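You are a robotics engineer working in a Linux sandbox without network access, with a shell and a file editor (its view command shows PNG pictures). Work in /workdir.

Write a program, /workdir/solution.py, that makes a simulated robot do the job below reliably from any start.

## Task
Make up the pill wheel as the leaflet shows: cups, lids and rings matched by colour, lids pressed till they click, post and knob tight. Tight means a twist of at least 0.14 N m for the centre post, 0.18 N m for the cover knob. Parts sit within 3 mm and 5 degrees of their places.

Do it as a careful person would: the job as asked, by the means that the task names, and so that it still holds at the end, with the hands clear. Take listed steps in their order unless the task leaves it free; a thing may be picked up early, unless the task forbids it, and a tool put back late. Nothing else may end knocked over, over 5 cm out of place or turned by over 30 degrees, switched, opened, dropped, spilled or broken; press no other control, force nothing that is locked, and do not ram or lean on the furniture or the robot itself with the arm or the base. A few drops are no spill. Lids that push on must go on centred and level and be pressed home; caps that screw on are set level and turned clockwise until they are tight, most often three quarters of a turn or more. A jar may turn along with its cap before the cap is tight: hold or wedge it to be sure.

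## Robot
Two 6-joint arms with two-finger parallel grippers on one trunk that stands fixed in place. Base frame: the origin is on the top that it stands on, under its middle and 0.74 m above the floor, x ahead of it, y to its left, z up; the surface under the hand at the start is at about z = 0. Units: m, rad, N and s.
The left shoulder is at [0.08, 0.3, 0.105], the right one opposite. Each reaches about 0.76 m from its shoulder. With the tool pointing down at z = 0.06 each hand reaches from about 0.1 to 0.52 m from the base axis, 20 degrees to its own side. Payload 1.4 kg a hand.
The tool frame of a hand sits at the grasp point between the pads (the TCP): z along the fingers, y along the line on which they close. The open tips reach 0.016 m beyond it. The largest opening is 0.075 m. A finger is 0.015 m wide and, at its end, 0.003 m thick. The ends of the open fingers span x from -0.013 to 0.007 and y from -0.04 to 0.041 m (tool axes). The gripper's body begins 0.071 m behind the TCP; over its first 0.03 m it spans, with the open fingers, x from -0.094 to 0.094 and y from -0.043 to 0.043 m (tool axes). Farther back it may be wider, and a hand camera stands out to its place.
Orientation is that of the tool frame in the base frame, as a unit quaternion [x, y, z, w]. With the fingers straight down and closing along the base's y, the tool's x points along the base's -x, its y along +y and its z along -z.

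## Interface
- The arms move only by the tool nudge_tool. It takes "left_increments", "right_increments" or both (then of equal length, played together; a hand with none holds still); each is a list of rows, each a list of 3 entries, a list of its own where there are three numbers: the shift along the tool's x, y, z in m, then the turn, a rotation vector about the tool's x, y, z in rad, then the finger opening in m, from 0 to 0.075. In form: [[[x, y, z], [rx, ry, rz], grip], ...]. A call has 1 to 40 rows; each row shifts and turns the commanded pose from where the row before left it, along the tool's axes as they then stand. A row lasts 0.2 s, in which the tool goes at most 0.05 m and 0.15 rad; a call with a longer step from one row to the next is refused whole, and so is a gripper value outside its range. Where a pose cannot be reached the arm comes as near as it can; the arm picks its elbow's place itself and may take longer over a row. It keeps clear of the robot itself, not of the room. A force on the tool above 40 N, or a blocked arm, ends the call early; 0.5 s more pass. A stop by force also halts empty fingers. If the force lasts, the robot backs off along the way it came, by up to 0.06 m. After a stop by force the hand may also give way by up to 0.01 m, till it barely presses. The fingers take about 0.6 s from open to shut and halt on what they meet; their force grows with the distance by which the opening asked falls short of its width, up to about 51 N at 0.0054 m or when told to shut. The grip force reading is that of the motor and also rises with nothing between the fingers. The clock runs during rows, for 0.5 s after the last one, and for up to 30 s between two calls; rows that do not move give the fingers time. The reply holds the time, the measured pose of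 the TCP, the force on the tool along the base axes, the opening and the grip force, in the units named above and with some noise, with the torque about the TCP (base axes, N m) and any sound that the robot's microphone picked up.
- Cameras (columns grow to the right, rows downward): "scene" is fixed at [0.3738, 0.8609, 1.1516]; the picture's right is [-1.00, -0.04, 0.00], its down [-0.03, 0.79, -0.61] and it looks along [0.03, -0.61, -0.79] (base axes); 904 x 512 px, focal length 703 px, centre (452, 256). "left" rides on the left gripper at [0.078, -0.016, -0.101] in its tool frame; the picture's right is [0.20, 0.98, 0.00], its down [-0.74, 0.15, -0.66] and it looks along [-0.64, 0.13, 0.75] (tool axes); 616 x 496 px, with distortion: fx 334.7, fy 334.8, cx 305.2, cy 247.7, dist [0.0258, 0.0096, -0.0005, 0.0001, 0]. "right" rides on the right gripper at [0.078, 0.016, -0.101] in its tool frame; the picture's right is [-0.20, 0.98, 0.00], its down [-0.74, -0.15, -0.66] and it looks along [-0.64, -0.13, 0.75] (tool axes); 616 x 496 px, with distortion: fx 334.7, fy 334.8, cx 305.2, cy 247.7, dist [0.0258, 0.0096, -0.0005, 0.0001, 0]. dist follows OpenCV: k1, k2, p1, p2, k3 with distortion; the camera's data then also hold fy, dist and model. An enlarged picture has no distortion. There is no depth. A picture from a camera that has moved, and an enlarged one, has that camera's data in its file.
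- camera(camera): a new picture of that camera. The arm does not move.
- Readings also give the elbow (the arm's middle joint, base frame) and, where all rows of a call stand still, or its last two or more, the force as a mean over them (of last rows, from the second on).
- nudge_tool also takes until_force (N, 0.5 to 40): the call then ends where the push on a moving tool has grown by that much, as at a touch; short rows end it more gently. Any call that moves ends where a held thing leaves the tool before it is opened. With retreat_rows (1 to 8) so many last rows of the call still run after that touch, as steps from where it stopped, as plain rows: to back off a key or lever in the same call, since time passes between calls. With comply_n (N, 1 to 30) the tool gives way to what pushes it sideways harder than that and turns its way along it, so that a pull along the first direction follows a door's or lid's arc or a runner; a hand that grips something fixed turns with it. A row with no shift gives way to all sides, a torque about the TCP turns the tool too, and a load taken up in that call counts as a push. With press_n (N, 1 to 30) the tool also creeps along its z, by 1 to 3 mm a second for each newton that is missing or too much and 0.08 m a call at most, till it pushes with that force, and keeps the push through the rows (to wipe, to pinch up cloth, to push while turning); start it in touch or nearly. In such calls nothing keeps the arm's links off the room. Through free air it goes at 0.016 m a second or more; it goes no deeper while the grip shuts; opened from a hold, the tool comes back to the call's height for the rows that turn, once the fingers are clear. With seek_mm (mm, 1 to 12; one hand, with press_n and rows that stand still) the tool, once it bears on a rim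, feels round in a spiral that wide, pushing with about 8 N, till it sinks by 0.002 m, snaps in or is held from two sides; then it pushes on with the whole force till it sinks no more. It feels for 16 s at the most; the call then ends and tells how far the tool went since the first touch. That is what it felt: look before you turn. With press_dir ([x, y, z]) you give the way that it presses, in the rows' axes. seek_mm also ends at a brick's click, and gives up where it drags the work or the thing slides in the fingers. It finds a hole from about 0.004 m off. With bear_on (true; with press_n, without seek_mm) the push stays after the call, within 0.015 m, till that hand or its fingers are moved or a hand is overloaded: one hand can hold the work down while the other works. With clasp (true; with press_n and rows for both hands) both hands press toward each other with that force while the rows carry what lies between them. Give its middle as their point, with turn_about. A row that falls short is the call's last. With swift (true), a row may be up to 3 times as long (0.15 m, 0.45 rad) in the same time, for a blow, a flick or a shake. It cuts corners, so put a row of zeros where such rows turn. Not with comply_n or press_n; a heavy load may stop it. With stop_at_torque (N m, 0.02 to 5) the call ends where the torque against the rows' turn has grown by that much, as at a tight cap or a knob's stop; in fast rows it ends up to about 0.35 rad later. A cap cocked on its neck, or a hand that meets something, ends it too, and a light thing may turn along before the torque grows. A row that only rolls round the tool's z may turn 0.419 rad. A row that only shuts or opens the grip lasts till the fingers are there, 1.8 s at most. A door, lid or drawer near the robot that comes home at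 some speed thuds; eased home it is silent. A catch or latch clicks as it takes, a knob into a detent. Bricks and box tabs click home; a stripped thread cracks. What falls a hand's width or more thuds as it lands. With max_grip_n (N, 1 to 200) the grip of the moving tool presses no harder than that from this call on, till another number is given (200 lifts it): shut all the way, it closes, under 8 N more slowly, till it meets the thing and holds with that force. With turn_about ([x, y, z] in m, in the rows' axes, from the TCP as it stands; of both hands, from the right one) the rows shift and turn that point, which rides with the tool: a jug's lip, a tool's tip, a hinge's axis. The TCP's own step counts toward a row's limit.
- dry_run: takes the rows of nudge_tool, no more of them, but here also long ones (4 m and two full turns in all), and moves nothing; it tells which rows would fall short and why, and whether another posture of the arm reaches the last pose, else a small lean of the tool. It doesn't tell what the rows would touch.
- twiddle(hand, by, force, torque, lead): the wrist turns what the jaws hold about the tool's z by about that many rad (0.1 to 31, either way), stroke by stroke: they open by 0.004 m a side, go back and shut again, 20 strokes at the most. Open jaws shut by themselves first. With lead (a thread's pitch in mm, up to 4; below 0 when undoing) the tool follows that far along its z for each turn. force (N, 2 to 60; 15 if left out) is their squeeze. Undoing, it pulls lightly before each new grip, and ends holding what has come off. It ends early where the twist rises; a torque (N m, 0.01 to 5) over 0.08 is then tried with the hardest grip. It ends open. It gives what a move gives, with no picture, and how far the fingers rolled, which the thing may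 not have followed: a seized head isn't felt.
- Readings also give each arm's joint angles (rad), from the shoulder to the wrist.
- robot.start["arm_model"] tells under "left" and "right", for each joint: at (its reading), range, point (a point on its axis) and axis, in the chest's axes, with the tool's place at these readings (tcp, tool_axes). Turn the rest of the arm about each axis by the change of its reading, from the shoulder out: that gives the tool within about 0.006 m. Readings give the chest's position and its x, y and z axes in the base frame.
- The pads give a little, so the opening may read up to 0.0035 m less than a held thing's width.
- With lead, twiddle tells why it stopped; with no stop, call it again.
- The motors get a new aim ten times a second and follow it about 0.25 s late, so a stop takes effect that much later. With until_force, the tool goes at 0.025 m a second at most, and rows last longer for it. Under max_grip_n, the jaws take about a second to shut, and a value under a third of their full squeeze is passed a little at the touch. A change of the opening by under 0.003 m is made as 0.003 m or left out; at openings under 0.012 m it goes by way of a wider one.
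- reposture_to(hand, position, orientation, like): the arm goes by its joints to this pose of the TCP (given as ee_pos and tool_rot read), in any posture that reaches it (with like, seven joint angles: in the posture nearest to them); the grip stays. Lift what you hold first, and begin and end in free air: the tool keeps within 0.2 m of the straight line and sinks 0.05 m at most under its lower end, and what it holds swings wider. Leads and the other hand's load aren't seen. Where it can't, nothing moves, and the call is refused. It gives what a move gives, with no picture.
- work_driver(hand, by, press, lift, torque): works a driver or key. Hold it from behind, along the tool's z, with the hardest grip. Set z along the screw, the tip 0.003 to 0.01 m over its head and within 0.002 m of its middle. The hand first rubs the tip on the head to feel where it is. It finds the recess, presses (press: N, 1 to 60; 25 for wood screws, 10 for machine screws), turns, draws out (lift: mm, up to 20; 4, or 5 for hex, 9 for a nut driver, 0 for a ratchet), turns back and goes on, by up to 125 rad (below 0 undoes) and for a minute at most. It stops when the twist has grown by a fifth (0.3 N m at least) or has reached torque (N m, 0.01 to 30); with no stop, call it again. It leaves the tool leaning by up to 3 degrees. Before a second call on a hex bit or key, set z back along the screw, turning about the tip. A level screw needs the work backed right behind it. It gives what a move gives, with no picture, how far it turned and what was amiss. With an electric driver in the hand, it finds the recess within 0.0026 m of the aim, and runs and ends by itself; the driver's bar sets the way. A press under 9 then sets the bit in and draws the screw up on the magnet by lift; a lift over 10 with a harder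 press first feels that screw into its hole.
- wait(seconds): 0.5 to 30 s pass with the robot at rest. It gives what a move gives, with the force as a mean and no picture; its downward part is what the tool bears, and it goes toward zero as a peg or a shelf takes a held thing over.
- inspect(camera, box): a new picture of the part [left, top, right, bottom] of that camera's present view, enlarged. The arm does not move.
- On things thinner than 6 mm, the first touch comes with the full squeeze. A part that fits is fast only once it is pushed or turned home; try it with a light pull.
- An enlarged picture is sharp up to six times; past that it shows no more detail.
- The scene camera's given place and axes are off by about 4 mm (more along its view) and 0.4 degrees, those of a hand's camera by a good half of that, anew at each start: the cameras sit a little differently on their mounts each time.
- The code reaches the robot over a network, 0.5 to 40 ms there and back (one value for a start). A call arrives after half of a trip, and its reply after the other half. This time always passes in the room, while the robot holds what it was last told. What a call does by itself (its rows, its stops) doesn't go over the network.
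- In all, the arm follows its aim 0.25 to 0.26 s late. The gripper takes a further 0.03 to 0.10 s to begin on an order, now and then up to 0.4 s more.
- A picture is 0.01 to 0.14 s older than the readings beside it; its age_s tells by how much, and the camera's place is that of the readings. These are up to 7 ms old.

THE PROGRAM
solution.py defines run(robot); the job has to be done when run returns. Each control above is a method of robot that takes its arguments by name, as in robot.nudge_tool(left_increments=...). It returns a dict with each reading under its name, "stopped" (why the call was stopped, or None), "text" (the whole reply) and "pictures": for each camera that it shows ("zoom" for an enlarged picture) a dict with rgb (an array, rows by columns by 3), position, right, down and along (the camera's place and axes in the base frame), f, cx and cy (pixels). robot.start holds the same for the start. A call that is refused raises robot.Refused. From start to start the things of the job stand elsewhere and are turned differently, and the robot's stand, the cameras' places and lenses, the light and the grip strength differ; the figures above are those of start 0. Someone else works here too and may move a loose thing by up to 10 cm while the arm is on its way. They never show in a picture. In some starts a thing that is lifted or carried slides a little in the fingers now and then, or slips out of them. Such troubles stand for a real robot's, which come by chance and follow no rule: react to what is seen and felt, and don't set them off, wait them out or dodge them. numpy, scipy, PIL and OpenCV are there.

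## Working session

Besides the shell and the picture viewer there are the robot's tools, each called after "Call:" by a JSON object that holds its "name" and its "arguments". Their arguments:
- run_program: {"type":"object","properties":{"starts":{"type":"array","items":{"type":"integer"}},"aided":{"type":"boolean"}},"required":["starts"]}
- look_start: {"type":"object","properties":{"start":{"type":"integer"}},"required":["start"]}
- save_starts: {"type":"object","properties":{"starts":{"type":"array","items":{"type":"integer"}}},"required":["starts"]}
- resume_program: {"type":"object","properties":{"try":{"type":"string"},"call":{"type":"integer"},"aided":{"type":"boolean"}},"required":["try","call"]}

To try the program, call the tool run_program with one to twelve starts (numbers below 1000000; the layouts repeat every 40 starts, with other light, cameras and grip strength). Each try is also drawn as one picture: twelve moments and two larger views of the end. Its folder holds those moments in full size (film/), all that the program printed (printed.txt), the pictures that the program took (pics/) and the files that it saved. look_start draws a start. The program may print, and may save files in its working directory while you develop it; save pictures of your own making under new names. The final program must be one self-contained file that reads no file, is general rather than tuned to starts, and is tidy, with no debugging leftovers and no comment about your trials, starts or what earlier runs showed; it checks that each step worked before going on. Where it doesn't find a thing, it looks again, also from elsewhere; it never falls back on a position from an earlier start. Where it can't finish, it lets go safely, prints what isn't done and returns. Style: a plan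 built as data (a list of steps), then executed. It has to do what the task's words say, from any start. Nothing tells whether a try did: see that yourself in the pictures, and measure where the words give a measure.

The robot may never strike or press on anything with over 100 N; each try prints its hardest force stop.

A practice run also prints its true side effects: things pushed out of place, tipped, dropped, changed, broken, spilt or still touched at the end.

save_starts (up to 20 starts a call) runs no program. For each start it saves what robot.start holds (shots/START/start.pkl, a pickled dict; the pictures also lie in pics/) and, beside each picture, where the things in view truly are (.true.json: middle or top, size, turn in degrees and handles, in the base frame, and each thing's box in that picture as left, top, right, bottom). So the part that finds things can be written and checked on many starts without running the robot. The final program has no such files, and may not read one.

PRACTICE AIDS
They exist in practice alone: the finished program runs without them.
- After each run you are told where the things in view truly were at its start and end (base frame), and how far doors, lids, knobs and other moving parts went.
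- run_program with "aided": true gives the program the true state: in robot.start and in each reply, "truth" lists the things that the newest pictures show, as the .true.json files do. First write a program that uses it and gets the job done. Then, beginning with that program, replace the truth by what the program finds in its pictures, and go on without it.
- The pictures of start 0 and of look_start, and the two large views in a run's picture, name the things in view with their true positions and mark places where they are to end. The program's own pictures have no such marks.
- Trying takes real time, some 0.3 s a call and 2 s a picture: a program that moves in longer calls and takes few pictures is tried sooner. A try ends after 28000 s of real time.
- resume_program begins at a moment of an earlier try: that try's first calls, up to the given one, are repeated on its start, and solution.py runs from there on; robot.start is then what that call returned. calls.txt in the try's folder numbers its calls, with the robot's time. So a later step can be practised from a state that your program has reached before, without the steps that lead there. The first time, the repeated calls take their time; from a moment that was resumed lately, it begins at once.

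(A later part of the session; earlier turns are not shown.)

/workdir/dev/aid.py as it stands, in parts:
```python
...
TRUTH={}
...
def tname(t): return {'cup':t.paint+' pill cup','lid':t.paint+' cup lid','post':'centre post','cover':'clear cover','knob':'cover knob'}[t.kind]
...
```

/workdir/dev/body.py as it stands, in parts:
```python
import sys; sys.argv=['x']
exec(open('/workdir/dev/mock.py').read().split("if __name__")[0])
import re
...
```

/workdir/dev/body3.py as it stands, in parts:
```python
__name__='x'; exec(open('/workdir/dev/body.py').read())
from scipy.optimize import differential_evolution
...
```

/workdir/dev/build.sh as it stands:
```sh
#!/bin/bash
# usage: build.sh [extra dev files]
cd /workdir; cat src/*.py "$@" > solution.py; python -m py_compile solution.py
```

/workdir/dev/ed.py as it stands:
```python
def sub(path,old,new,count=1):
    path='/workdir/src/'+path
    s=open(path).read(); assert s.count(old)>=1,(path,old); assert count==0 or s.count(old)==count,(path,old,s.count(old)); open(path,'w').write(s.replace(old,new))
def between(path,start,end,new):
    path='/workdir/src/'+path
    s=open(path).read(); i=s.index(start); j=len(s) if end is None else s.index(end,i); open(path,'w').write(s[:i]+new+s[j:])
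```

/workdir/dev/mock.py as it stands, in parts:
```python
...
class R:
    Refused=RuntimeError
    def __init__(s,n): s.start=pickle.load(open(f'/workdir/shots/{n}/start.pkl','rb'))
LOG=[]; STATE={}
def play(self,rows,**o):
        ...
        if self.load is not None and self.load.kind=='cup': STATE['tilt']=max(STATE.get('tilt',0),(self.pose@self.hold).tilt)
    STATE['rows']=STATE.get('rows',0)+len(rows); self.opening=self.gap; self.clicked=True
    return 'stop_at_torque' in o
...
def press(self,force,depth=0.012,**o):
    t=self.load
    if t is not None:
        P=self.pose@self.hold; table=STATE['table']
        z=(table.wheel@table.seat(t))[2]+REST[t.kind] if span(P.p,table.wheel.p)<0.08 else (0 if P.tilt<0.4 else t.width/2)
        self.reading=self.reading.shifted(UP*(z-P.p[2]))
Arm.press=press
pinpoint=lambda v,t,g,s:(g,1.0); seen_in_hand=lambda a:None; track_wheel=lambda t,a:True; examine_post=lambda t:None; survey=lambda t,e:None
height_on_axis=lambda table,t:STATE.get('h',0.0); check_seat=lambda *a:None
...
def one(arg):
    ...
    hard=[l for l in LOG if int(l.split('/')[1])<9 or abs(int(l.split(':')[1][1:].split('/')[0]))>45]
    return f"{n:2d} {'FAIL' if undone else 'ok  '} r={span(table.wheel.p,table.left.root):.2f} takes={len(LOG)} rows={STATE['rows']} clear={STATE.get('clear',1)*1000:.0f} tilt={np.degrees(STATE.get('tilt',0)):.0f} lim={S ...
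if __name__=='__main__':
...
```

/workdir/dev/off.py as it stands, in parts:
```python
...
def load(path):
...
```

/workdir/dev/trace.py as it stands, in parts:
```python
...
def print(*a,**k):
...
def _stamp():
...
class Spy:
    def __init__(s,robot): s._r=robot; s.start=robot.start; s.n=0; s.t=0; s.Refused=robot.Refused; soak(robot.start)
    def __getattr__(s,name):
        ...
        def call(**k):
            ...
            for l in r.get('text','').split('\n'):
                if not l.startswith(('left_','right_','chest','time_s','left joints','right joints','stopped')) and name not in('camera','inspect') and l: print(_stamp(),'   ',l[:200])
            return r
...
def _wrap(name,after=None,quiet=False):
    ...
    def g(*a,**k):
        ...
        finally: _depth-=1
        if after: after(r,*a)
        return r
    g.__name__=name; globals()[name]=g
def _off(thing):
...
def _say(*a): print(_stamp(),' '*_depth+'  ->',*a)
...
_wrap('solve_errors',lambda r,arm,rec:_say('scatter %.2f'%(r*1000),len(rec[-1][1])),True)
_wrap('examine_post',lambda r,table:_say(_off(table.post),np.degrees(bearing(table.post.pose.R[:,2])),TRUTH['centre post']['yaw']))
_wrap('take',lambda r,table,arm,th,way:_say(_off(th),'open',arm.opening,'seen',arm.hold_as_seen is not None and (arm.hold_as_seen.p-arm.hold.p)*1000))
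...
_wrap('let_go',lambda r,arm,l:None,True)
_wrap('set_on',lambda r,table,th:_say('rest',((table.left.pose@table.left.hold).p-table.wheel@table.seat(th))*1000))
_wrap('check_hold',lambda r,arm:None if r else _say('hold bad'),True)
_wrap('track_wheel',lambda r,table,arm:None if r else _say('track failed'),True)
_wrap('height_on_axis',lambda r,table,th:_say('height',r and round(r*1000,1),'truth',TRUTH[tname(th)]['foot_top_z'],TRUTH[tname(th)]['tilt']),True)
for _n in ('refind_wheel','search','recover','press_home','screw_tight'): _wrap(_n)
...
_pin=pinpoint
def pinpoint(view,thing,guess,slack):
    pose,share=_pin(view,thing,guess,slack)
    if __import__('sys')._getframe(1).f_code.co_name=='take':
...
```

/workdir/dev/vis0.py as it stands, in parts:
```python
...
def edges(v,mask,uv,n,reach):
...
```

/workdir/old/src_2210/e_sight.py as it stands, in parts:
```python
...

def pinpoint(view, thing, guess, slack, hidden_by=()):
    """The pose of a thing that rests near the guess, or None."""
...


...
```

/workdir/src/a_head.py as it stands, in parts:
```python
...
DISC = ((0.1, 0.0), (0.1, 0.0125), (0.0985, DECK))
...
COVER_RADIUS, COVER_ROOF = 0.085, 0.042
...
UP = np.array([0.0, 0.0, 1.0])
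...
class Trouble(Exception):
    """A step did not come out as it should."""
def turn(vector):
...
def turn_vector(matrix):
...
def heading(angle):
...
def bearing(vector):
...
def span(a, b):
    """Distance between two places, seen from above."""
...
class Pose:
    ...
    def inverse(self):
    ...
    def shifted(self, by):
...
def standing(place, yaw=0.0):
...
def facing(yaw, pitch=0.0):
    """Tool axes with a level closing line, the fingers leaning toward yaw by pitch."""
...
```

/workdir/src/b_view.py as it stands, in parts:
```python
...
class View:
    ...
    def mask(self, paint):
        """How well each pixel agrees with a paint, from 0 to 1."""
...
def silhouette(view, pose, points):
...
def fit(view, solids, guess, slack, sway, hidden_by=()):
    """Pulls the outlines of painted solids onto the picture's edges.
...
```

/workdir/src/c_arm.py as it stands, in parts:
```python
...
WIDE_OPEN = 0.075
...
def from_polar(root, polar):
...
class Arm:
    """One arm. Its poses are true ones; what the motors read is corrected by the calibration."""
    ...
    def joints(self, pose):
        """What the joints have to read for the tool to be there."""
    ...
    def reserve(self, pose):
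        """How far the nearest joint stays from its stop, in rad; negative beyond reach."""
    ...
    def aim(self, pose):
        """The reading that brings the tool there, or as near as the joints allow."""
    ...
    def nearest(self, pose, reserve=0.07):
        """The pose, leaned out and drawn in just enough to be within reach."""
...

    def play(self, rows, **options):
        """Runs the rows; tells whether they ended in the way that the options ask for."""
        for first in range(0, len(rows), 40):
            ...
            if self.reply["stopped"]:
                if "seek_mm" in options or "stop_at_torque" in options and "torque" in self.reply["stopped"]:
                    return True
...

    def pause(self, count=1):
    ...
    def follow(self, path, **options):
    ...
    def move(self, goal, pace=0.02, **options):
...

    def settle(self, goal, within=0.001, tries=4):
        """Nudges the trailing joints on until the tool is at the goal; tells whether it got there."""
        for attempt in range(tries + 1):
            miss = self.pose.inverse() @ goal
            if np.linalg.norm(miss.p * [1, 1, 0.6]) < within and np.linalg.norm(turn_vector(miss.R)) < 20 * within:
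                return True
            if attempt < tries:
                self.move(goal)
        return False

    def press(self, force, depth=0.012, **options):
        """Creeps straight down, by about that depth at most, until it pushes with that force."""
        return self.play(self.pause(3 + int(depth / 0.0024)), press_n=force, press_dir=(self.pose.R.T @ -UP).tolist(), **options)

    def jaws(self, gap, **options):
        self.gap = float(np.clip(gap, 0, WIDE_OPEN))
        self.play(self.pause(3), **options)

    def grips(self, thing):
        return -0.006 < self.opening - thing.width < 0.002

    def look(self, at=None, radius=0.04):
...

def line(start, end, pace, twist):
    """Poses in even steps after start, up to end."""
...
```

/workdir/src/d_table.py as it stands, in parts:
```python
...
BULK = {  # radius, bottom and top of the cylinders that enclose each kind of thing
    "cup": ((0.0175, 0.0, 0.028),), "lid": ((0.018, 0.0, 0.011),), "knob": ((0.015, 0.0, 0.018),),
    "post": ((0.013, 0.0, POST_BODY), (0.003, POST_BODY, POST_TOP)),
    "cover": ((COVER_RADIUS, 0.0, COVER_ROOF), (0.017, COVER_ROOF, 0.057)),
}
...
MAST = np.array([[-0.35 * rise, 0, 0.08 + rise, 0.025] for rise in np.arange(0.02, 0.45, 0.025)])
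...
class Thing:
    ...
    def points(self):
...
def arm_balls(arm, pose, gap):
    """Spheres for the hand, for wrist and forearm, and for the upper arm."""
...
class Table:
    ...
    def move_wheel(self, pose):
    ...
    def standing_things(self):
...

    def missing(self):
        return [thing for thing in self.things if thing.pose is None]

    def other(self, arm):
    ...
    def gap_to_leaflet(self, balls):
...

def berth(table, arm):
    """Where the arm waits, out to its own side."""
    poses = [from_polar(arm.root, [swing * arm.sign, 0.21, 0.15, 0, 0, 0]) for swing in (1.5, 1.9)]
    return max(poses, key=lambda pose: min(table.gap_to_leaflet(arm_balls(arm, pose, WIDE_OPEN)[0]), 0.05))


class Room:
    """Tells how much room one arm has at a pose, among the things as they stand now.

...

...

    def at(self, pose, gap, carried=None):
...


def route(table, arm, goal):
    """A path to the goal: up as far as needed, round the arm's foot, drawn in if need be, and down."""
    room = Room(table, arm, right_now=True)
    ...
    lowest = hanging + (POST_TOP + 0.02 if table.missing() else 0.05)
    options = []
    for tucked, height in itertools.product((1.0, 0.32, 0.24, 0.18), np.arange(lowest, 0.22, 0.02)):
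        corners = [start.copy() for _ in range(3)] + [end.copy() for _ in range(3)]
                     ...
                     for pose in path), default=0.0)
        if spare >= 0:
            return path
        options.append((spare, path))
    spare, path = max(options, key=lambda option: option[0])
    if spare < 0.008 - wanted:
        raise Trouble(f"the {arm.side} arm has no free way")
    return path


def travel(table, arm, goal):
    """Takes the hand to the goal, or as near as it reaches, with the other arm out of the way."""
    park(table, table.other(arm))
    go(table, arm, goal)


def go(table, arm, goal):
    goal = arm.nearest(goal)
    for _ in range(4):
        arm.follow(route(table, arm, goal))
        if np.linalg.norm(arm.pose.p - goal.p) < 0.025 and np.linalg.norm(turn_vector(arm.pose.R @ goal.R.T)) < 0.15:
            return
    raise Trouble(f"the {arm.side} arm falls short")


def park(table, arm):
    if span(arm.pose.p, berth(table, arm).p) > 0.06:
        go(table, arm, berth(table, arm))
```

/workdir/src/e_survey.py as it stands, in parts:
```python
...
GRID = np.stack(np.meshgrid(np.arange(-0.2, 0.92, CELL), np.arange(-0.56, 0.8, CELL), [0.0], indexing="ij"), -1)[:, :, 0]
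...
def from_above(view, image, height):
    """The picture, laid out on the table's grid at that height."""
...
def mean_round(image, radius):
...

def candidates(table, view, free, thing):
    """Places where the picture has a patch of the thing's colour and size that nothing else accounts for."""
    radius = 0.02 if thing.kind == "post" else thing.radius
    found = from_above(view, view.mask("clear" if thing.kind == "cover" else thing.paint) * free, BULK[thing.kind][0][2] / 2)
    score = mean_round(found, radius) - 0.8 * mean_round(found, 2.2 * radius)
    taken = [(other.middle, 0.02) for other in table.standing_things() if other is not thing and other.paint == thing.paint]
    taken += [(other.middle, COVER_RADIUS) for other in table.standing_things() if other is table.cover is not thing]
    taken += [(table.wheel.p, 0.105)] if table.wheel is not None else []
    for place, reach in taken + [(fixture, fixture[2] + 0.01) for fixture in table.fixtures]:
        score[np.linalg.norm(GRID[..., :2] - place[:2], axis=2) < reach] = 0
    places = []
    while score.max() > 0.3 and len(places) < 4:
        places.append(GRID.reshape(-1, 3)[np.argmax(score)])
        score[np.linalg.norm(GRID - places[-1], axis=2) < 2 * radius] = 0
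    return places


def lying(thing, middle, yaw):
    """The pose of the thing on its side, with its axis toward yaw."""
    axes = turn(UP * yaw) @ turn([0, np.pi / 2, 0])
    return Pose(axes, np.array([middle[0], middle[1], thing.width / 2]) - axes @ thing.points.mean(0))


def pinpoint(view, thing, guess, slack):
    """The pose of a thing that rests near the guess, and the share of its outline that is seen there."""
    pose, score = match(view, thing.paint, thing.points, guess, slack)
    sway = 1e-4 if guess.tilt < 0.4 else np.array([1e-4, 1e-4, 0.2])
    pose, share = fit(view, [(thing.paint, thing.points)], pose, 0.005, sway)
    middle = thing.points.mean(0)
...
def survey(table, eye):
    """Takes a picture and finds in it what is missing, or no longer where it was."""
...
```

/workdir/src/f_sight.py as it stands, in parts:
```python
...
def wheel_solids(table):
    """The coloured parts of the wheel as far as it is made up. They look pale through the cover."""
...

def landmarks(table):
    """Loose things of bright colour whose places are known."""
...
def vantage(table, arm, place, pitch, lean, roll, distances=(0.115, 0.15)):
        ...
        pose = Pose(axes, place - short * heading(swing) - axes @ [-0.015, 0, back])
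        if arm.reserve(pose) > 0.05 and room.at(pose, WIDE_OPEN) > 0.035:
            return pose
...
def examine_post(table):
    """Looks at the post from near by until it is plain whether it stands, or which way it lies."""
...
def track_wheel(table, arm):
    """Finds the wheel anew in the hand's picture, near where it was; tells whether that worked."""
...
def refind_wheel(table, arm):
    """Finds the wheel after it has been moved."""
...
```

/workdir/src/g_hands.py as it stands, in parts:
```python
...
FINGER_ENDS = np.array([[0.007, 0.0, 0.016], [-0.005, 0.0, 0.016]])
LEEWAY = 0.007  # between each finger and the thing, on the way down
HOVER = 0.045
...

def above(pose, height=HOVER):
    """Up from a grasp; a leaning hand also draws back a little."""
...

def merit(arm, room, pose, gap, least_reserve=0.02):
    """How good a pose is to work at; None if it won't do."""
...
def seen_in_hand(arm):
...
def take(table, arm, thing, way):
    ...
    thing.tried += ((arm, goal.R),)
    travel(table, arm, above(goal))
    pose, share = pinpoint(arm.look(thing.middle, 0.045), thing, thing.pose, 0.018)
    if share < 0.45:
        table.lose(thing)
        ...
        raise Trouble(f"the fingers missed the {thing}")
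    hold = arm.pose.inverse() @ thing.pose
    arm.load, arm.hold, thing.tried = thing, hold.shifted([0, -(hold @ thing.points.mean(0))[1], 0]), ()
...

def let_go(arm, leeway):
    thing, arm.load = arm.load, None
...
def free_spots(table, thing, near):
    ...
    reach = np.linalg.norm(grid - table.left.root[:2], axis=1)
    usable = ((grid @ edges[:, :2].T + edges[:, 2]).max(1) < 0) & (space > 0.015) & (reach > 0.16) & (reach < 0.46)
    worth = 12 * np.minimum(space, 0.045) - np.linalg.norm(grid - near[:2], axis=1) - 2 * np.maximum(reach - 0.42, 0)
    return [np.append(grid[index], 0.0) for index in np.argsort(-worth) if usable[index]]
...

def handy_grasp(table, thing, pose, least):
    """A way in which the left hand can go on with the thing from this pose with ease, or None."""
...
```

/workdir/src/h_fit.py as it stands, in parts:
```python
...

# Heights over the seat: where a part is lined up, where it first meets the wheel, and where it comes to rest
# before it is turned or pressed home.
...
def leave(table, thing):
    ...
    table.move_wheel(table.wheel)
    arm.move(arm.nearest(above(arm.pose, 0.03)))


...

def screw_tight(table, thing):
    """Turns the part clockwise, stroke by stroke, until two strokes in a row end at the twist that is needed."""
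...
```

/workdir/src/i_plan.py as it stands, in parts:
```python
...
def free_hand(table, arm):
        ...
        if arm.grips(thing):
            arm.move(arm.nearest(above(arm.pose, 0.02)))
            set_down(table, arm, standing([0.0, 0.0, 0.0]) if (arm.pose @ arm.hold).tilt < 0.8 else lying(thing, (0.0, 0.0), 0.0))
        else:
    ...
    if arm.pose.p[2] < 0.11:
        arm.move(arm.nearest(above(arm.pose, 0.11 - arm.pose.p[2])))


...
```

```bash
cd /workdir; rm -rf old/src_022; cp -r src old/src_022; cat > /tmp/p.py <<'EOF'
import sys; sys.path.insert(0,'/workdir/dev')
from ed import *
# ---- arm
sub('c_arm.py','''    def play(self, rows, **options):''','''    def keeps_clear(self, path):
        """Asks the robot whether the arm could follow the path without meeting the robot itself."""
        aims = [self.reading] + [self.aim(pose) for pose in path[::-1][::len(path) // 40 + 1][::-1]]
        steps = [a.inverse() @ b for a, b in zip(aims, aims[1:])]
        rows = [[step.p.tolist(), turn_vector(step.R).tolist(), self.gap] for step in steps]
        return not rows or "would meet" not in self.robot.dry_run(**{self.side + "_increments": rows})["text"]

    def play(self, rows, **options):''')
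sub('c_arm.py','''if "seek_mm" in options or "stop_at_torque" in options and "torque" in self.reply["stopped"]:''','''if "stop_at_torque" in options and "torque" in self.reply["stopped"]:''')
sub('c_arm.py','''"""Runs the rows; tells whether they ended in the way that the options ask for."""''','''"""Runs the rows; tells whether they ended at the torque that the options name."""''')
between('c_arm.py','    def settle(','    def jaws(','''    def settle(self, goal, within=0.001, tries=4):
        """Nudges the trailing joints on until the tool is at the goal, by half steps once it has overshot."""
        before, part = np.zeros(3), 1.0
        for _ in range(tries):
            miss, swivel = goal.p - self.pose.p, turn_vector(goal.R @ self.pose.R.T)
            if np.linalg.norm(miss * [1, 1, 0.6]) < within and np.linalg.norm(swivel) < 20 * within:
                return
            if miss @ before < -0.6 * before @ before:
                part = 0.6
            before = miss
            self.move(Pose(turn(part * swivel) @ self.pose.R, self.pose.p + part * miss))

    def press(self, force, depth=0.012):
        """Creeps straight down, by about that depth at most, until it pushes with that force."""
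        self.play(self.pause(3 + int(depth / 0.0024)), press_n=force, press_dir=(self.pose.R.T @ -UP).tolist())

    def rise(self, height):
        self.move(self.nearest(above(self.pose, height), 0.035))

''')
sub('c_arm.py','''def line(start, end, pace, twist):''','''def above(pose, height):
    """Up from a pose of the tool; a leaning hand also draws back a little."""
    return pose.shifted(height * (UP - 0.35 * pose.R[:, 2] * [1, 1, 0]))


def line(start, end, pace, twist):''')
# ---- table
between('d_table.py','def berth(','class Room','''def berth(table, arm):
    """Where the arm waits: out to its own side, as far as the wall allows."""
    poses = [from_polar(arm.root, [swing * arm.sign, radius, 0.14, 0, 0, 0]) for radius in (0.29, 0.21) for swing in (1.5, 1.9)]
    return max(poses, key=lambda pose: min(table.gap_to_leaflet(arm_balls(arm, pose, WIDE_OPEN)[0]), 0.06))


''')
sub('d_table.py','''def route(table, arm, goal):
    """A path to the goal: up as far as needed, round the arm's foot, drawn in if need be, and down."""''','''def routes(table, arm, goal):
    """Paths to the goal, best first: up as far as needed, round the arm's foot, drawn in if need be, and down."""''')
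sub('d_table.py','    options = []\n    for tucked','    tight = []\n    for tucked')
between('d_table.py','        if spare >= 0:','def park(','''        if spare >= 0:
            yield path
        elif spare >= 0.008 - wanted:
            tight.append((spare, path))
    yield from (path for _, path in sorted(tight, key=lambda option: -option[0]))


def passable(table, arm, goal, drop=0.0):
    """Whether the hand gets to the goal, the last stretch straight down, without meeting the robot itself."""
    park(table, table.other(arm))
    leeway = [goal.shifted(0.003 * (heading(angle) - UP)) for angle in np.arange(0, 6, 1.5)]
    paths = routes(table, arm, arm.nearest(above(goal, drop)))
    return any(arm.keeps_clear(path + leeway) for path in itertools.islice(paths, 0, 5, 2))


def travel(table, arm, goal):
    """Takes the hand to the goal, or as near as it reaches, with the other arm out of the way."""
    park(table, table.other(arm))
    go(table, arm, goal)


def go(table, arm, goal):
    goal = arm.nearest(goal)
    for _ in range(4):
        path = next(filter(arm.keeps_clear, routes(table, arm, goal)), None) or next(routes(table, arm, goal), None)
        if path is None:
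            raise Trouble(f"the {arm.side} arm has no free way")
        arm.follow(path)
        if np.linalg.norm(arm.pose.p - goal.p) < 0.025 and np.linalg.norm(turn_vector(arm.pose.R @ goal.R.T)) < 0.15:
            return
    raise Trouble(f"the {arm.side} arm falls short")


''')
sub('d_table.py','''    def missing(self):''','''    def on_wheel(self, place):
        return self.wheel is not None and span(place, self.wheel.p) < DISC[0][0]

    def missing(self):''')
# ---- survey
between('e_survey.py','def candidates(','def lying(','''def candidates(table, view, free, thing):
    """Places where the picture has a patch of the thing's colour and size that nothing else accounts for."""
    def patches(floor):
        found = from_above(view, view.mask("clear" if thing.kind == "cover" else thing.paint) * free, floor + BULK[thing.kind][0][2] / 2)
        return mean_round(found, radius) - 0.8 * mean_round(found, 2.2 * radius)

    def within(reach, place):
        return np.linalg.norm(GRID[..., :2] - place[:2], axis=2) < reach

    radius = 0.02 if thing.kind == "post" else thing.radius
    score, floors = patches(0.0), np.zeros(GRID.shape[:2])
    taken = [(0.02, other.middle) for other in table.standing_things() if other is not thing and other.paint == thing.paint]
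    taken += [(COVER_RADIUS, other.middle) for other in table.standing_things() if other is table.cover is not thing]
    taken += [(0.105, table.wheel.p)] if table.wheel is not None else []
    for reach, place in taken + [(fixture[2] + 0.01, fixture) for fixture in table.fixtures]:
        score[within(reach, place)] = 0
    if table.cover.fitted:
        roof, height = within(COVER_RADIUS, table.cover.pose.p), table.cover.pose.p[2] + COVER_ROOF
        score[roof], floors[roof] = patches(height)[roof], height
    places = []
    while score.max() > 0.3 and len(places) < 4:
        places.append(GRID.reshape(-1, 3)[np.argmax(score)] + UP * floors.flat[np.argmax(score)])
        score[within(2 * radius, places[-1])] = 0
    return places


''')
sub('e_survey.py','def pinpoint(view, thing, guess, slack):','def pinpoint(view, thing, guess, slack, hidden_by=()):')
sub('e_survey.py','pose, 0.005, sway)','pose, 0.005, sway, hidden_by)')
# ---- sight
sub('f_sight.py','''def landmarks(table):''','''def look_alikes(table, view, thing):
    """Outlines of the parts of the wheel that lie under the thing and have its colour."""
    top = (thing.points + table.seat(thing))[:, 2].max()
    return [silhouette(view, table.wheel, points)[1] for paint, points in wheel_solids(table)
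            if paint == thing.paint and points[:, 2].max() < top - 0.001]


def landmarks(table):''')
sub('f_sight.py','room.at(pose, WIDE_OPEN) > 0.035:','room.at(pose, WIDE_OPEN) > 0.035 and passable(table, arm, pose):')
# ---- hands
between('g_hands.py','def above(','def merit(','')
sub('g_hands.py','LEEWAY = 0.007','SIGHT_LINE = np.array([-0.66, 0.0, 1.0])  # along which the hand\'s camera sees a held thing\nLEEWAY = 0.007')
sub('g_hands.py','''    travel(table, arm, above(goal))
    pose, share = pinpoint(arm.look(thing.middle, 0.045), thing, thing.pose, 0.018)
''','''    travel(table, arm, above(goal, HOVER))
    view = arm.look(thing.middle, 0.045)
    pose, share = pinpoint(view, thing, thing.pose, 0.018, look_alikes(table, view, thing) if table.on_wheel(thing.middle) else ())
''')
between('g_hands.py','    hold = arm.pose.inverse() @ thing.pose','def let_go(','''    hold, middle = arm.pose.inverse() @ thing.pose, thing.points.mean(0)
    arm.load, arm.hold, thing.tried = thing, hold.shifted([0, -(hold @ middle)[1], 0]), ()
    arm.hold_as_seen = seen_in_hand(arm)
    if arm.hold_as_seen is not None:
        miss = (arm.hold_as_seen @ middle - arm.hold @ middle) * [1, 0, 1]
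        arm.hold = arm.hold.shifted(miss - 0.35 * miss[2] * SIGHT_LINE)
    arm.rise(0.02)


''')
sub('g_hands.py','''    usable = ((grid @ edges[:, :2].T + edges[:, 2]).max(1) < 0) & (space > 0.015) & (reach > 0.16) & (reach < 0.46)
''','''    elbow_room = np.min([np.linalg.norm(grid - place[:2], axis=1) for place in (table.left.root, table.right.root, MAST[0])], axis=0)
    usable = ((grid @ edges[:, :2].T + edges[:, 2]).max(1) < 0) & (space > 0.015) & (elbow_room > 0.16) & (reach < 0.46)
''')
between('g_hands.py','def handy_grasp(',None,'''def handy_grasps(table, thing, pose, least):
    """The ways in which the left hand can go on with the thing from this pose with ease."""
    left = table.left
    ways = grasps(table, left, thing, pose, (0.0,), 0.12) if pose.tilt < 0.4 else raising_grasps(table, left, thing, pose, 0.08)
    return [way for worth, way in ways if worth + 0.5 * abs(way[1]) > least]


def parking(table, arm, attitude):
    """Where to set the load down, in that attitude, so that the left hand can go on with it; else where it came from."""
    thing, room = arm.load, Room(table, arm, arm.load, floor=-0.02)
    for least, spot in itertools.product((1.4, 1.0), free_spots(table, thing, thing.pose.p)):
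        options = []
        for yaw in YAWS[::2]:
            pose = standing(spot, yaw) @ attitude
            worth = merit(arm, room, pose @ arm.hold.inverse(), thing.width + 2 * LEEWAY, 0.06)
            if worth is not None and worth > least:
                options.append((worth, yaw))
        for _, yaw in sorted(options, reverse=True)[:1 if attitude.tilt < 0.4 else None]:
            pose = standing(spot, yaw) @ attitude
            if handy_grasps(table, thing, pose, least) and passable(table, arm, pose @ arm.hold.inverse(), 0.025):
                return pose
    return thing.pose


def set_down(table, arm, attitude):
    thing, place = arm.load, parking(table, arm, attitude)
    travel(table, arm, above(place @ arm.hold.inverse(), 0.025))
    check_hold(arm)
    arm.settle(arm.nearest(above(place @ arm.hold.inverse(), 0.008), 0.02), 0.002)
    arm.press(2, 0.016)
    let_go(arm, LEEWAY)
    thing.pose = Pose(place.R, np.append(thing.pose.p[:2], place.p[2]))
    arm.rise(HOVER)


def moves(table, thing):
    """Which arm may take the thing and how, best first, and the attitude to set it down in; None if it can go on the wheel."""
    def ranked(ways_of):
        found = [(worth, way, arm) for arm in table.arms if arm.calibrated for worth, way in ways_of(arm)]
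        return [(arm, way) for _, way, arm in sorted(found, key=lambda option: -option[0])]

    upright = standing([0.0, 0.0, 0.0])
    level = thing.upright and not table.on_wheel(thing.middle)
    if level:
        yield from ((table.left, way, None) for way in handy_grasps(table, thing, thing.pose, 0.95))
    if not thing.upright:
        yield from ((arm, way, upright) for arm, way in ranked(lambda arm: raising_grasps(table, arm, thing, thing.pose)))
    for arm, way in ranked(lambda arm: grasps(table, arm, thing, thing.pose, PITCHES)):
        ready = level and arm is table.left and way[1] == 0.0
        yield arm, way, None if ready else upright if thing.upright else lying(thing, (0.0, 0.0), 0.0)


def next_move(table, thing):
    """The best of the moves that the robot's own body allows."""
    barred = []
    for arm, way, attitude in moves(table, thing):
        goal = grasp_pose(thing, thing.pose, *way)
        if all(by is not arm or np.linalg.norm(turn_vector(axes.T @ goal.R)) > 0.2 for by, axes in barred):
            if passable(table, arm, goal, HOVER):
                return arm, way, attitude
            barred.append((arm, goal.R))
    raise Trouble(f"no hand can take the {thing}")


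def bring(table, thing):
    """Gets the thing into the left hand, upright and held from straight above."""
    survey(table, table.scene)
    for _ in range(4):
        if thing is table.post:
            examine_post(table)
        arm, way, attitude = next_move(table, thing)
        take(table, arm, thing, way)
        if attitude is None:
            return
        set_down(table, arm, attitude)
    raise Trouble(f"the {thing} could not be brought within reach")


''')
# ---- fit
between('h_fit.py','# Heights over','def screw_tight(','''# Heights over the seat: where a part is lined up, where it is held up if it misses its place, and where it
# comes to rest before it is turned or pressed home.
LINE_UP = {"post": 0.05, "cup": 0.05, "lid": 0.05, "cover": 0.082, "knob": 0.04}
ENTRY = {"post": 0.011, "cup": 0.009, "lid": 0.0065, "cover": 0.026, "knob": 0.0085}
REST = {"post": 0.005, "cup": 0.0, "lid": 0.0015, "cover": 0.0, "knob": 0.0052}
FEELERS = np.array([(0.6, 0), (1.8, 0), (-0.6, 0), (0.6, 1.2), (0.6, -1.2), (0.6, 0), (3, 0), (-1.8, 0)]) / 1000
BESIDE_THE_BORE = (0.0, 0.0045)
TIGHT = {"post": 0.14, "knob": 0.18}
RELEASE = 0.004
PRESS_LEAN = 0.23  # puts the wrist over the fingertips, so that it does not give way sideways
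STROKE_START, STROKE = 1.9, 3.8


def best_yaw(table, arm, thing, pose_at, gap, drop):
    """The turn about the upright that leaves the hand most room and its joints most play."""
    room = Room(table, arm, thing)
    poses = [(pose_at(yaw), yaw) for yaw in YAWS]
    options = [(100 * min(room.at(pose, gap), 0.008) + 2 * min(arm.reserve(pose), 0.15) - 0.02 * abs(arm.joints(pose)[5]), yaw)
               for pose, yaw in poses if arm.reserve(pose) > 0.02 and room.at(pose, gap) > 0]
    for _, yaw in sorted(options, reverse=True):
        if passable(table, arm, pose_at(yaw), drop):
            return yaw
    raise Trouble(f"the hand cannot reach the place for the {thing}")


def height_on_axis(table, thing):
    """How far over its seat the left hand's camera sees a part; None if it doesn't see it centred there."""
    arm = table.left
    swivel = turn(UP * np.copysign(0.7, -arm.joints(arm.pose)[5]))
    for attempt in range(3):
        if attempt:
            travel(table, arm, Pose(swivel @ arm.pose.R, arm.pose.p))
        if track_wheel(table, arm):
            seat = standing(table.wheel @ table.seat(thing))
            view = arm.look(seat @ thing.points.mean(0), 0.04)
            pose, share = fit(view, [(thing.paint, thing.points)], seat, np.array([0.0006, 0.0006, 0.006]), 1e-4,
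                              look_alikes(table, view, thing))
            if share > 0.4 and span(pose.p, seat.p) < 0.0025:
                return pose.p[2] - seat.p[2]
    return None


def sits(table, thing):
    height = height_on_axis(table, thing)
    return height is not None and height < REST[thing.kind] + 0.003


def over_seat(table, height, yaw, aside=(0.0, 0.0)):
    """The left tool's pose that holds its load that high over the seat, and aside along the tool's x and y."""
    arm = table.left
    pose = standing(table.wheel @ (table.seat(arm.load) + UP * height), yaw) @ arm.hold.inverse()
    return pose.shifted(pose.R[:, :2] @ aside)


def line_up(table, thing):
    """Carries the part over its seat; returns its turn there."""
    arm = table.left
    for _ in range(3):
        yaw = best_yaw(table, arm, thing, lambda yaw: over_seat(table, REST[thing.kind], yaw), thing.width + 2 * RELEASE,
                       LINE_UP[thing.kind])
        travel(table, arm, over_seat(table, LINE_UP[thing.kind], yaw))
        if not check_hold(arm):
            raise Trouble(f"the {thing} has slid in the fingers")
        if track_wheel(table, arm):
            return yaw
        refind_wheel(table, arm)
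    raise Trouble("the wheel is not in sight")


def touch(table, yaw, aside):
    """Lowers the load till it bears; returns its height over the seat there, as the camera has it."""
    arm, entry = table.left, ENTRY[table.left.load.kind]
    arm.settle(over_seat(table, entry + 0.008, yaw, aside), 0.0012, tries=3)
    if not track_wheel(table, arm):
        raise Trouble("the wheel is not where it was")
    arm.settle(over_seat(table, entry + 0.003, yaw, aside), 0.0006, tries=6)
    arm.press(3, entry + 0.004)
    track_wheel(table, arm)
    return (arm.pose @ arm.hold).p[2] - (table.wheel @ table.seat(arm.load))[2]


def set_on(table, thing):
    """Lowers the part onto its seat, a little to one side or another, until it is seen to sink in."""
    arm, entry, rest = table.left, ENTRY[thing.kind], REST[thing.kind]
    yaw = line_up(table, thing)
    if thing.kind in TIGHT:
        # These sink in by little, so a touch on top of the stud first gauges how they sit in the fingers.
        lower = touch(table, yaw, BESIDE_THE_BORE) - entry
        arm.hold = arm.hold.shifted(lower * UP + np.clip(lower, -0.002, 0.002) * (SIGHT_LINE - UP))
        arm.rise(0.012)
    for attempt, aside in enumerate(FEELERS):
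        if touch(table, yaw, aside) < rest + (0.42 + 0.025 * attempt) * (entry - rest) or arm.clicked:
            return
        arm.rise(0.012)
        if not check_hold(arm):
            break
    raise Trouble(f"the {thing} does not go into its place")


def place(table, thing):
    """Puts a part on its seat and checks that it sits there."""
    if thing.fitted:
        return
    arm = table.left
    bring(table, thing)
    arm.clicked = False
    set_on(table, thing)
    let_go(arm, RELEASE)
    thing.fitted = True
    table.move_wheel(table.wheel)
    arm.rise(0.03)
    if not arm.clicked and not sits(table, thing):
        thing.fitted = False
        raise Trouble(f"the {thing} does not sit in its place")


def press_home(table, lid):
    """Presses the lid's middle with the shut fingertips until it clicks; one that doesn't is set on anew."""
    arm = table.left

    def over_lid(height, yaw):
        axes = facing(yaw, PRESS_LEAN)
        return Pose(axes, table.wheel @ (table.seat(lid) + UP * (BULK["lid"][0][2] + height)) - axes @ FINGER_ENDS[0])

    place(table, lid)
    arm.jaws(0, max_grip_n=10)
    yaw = best_yaw(table, arm, lid, lambda yaw: over_lid(0.0, yaw), 0.0, 0.02)
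    travel(table, arm, over_lid(0.02, yaw))
    if not track_wheel(table, arm):
        refind_wheel(table, arm)
        raise Trouble("the wheel has been moved")
    arm.settle(over_lid(0.007, yaw), 0.001)
    for force in (16, 23, 30):
        arm.press(force)
        if arm.clicked:
            break
    arm.rise(0.03)
    if not arm.clicked:
        lid.fitted = False
        raise Trouble(f"the {lid} has not clicked")
    arm.jaws(lid.width + 2 * LEEWAY)
    if not sits(table, lid):
        raise Trouble(f"the {lid.paint} cup has tipped under the push")


''')
sub('h_fit.py','    arm.move(arm.nearest(above(arm.pose, 0.03)))\n','    arm.rise(0.03)\n')
sub('i_plan.py','            arm.move(arm.nearest(above(arm.pose, 0.02)))\n','            arm.rise(0.02)\n')
sub('i_plan.py','        arm.move(arm.nearest(above(arm.pose, 0.11 - arm.pose.p[2])))\n','        arm.rise(0.11 - arm.pose.p[2])\n')
EOF
python /tmp/p.py; grep -n "above(\|settle(" src/*.py | grep -v "def " | cut -c1-150; tail -c 200 src/g_hands.py | cat -A | tail -4
```

```text
src/c_arm.py:183:        self.move(self.nearest(above(self.pose, height), 0.035))
src/d_table.py:237:    paths = routes(table, arm, arm.nearest(above(goal, drop)))
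src/e_survey.py:72:    maps = [np.minimum(mean_round(from_above(view, view.mask(paint) * free, RING[1][1]), 0.026), 0.12) for paint in paints]
src/e_survey.py:73:    deck = mean_round(from_above(view, view.mask("paper") * free, DECK), DISC[0][0])
src/e_survey.py:94:        found = from_above(view, view.mask("clear" if thing.kind == "cover" else thing.paint) * free, floor + BULK[thing.kind][0][2
src/g_hands.py:32:    space = min(room.at(pose, gap), room.at(arm.nearest(above(pose, 0.025), 0.02), gap) - 0.002)
src/g_hands.py:59:        step = arm.nearest(above(goal, height), 0.02)
src/g_hands.py:60:        arm.settle(step, 0.002 if height == clear else 0.003, tries=3)
src/g_hands.py:63:    arm.settle(goal, 0.0012)
src/g_hands.py:98:    travel(table, arm, above(goal, HOVER))
src/g_hands.py:171:    travel(table, arm, above(place @ arm.hold.inverse(), 0.025))
src/g_hands.py:173:    arm.settle(arm.nearest(above(place @ arm.hold.inverse(), 0.008), 0.02), 0.002)
src/h_fit.py:75:    arm.settle(over_seat(table, entry + 0.008, yaw, aside), 0.0012, tries=3)
src/h_fit.py:78:    arm.settle(over_seat(table, entry + 0.003, yaw, aside), 0.0006, tries=6)
src/h_fit.py:134:    arm.settle(over_lid(0.007, yaw), 0.001)
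src/h_fit.py:165:        arm.settle(arc(0.0)[-1], 0.001, tries=3)
        set_down(table, arm, attitude)$
    raise Trouble(f"the {thing} could not be brought within reach")$
$
$
```

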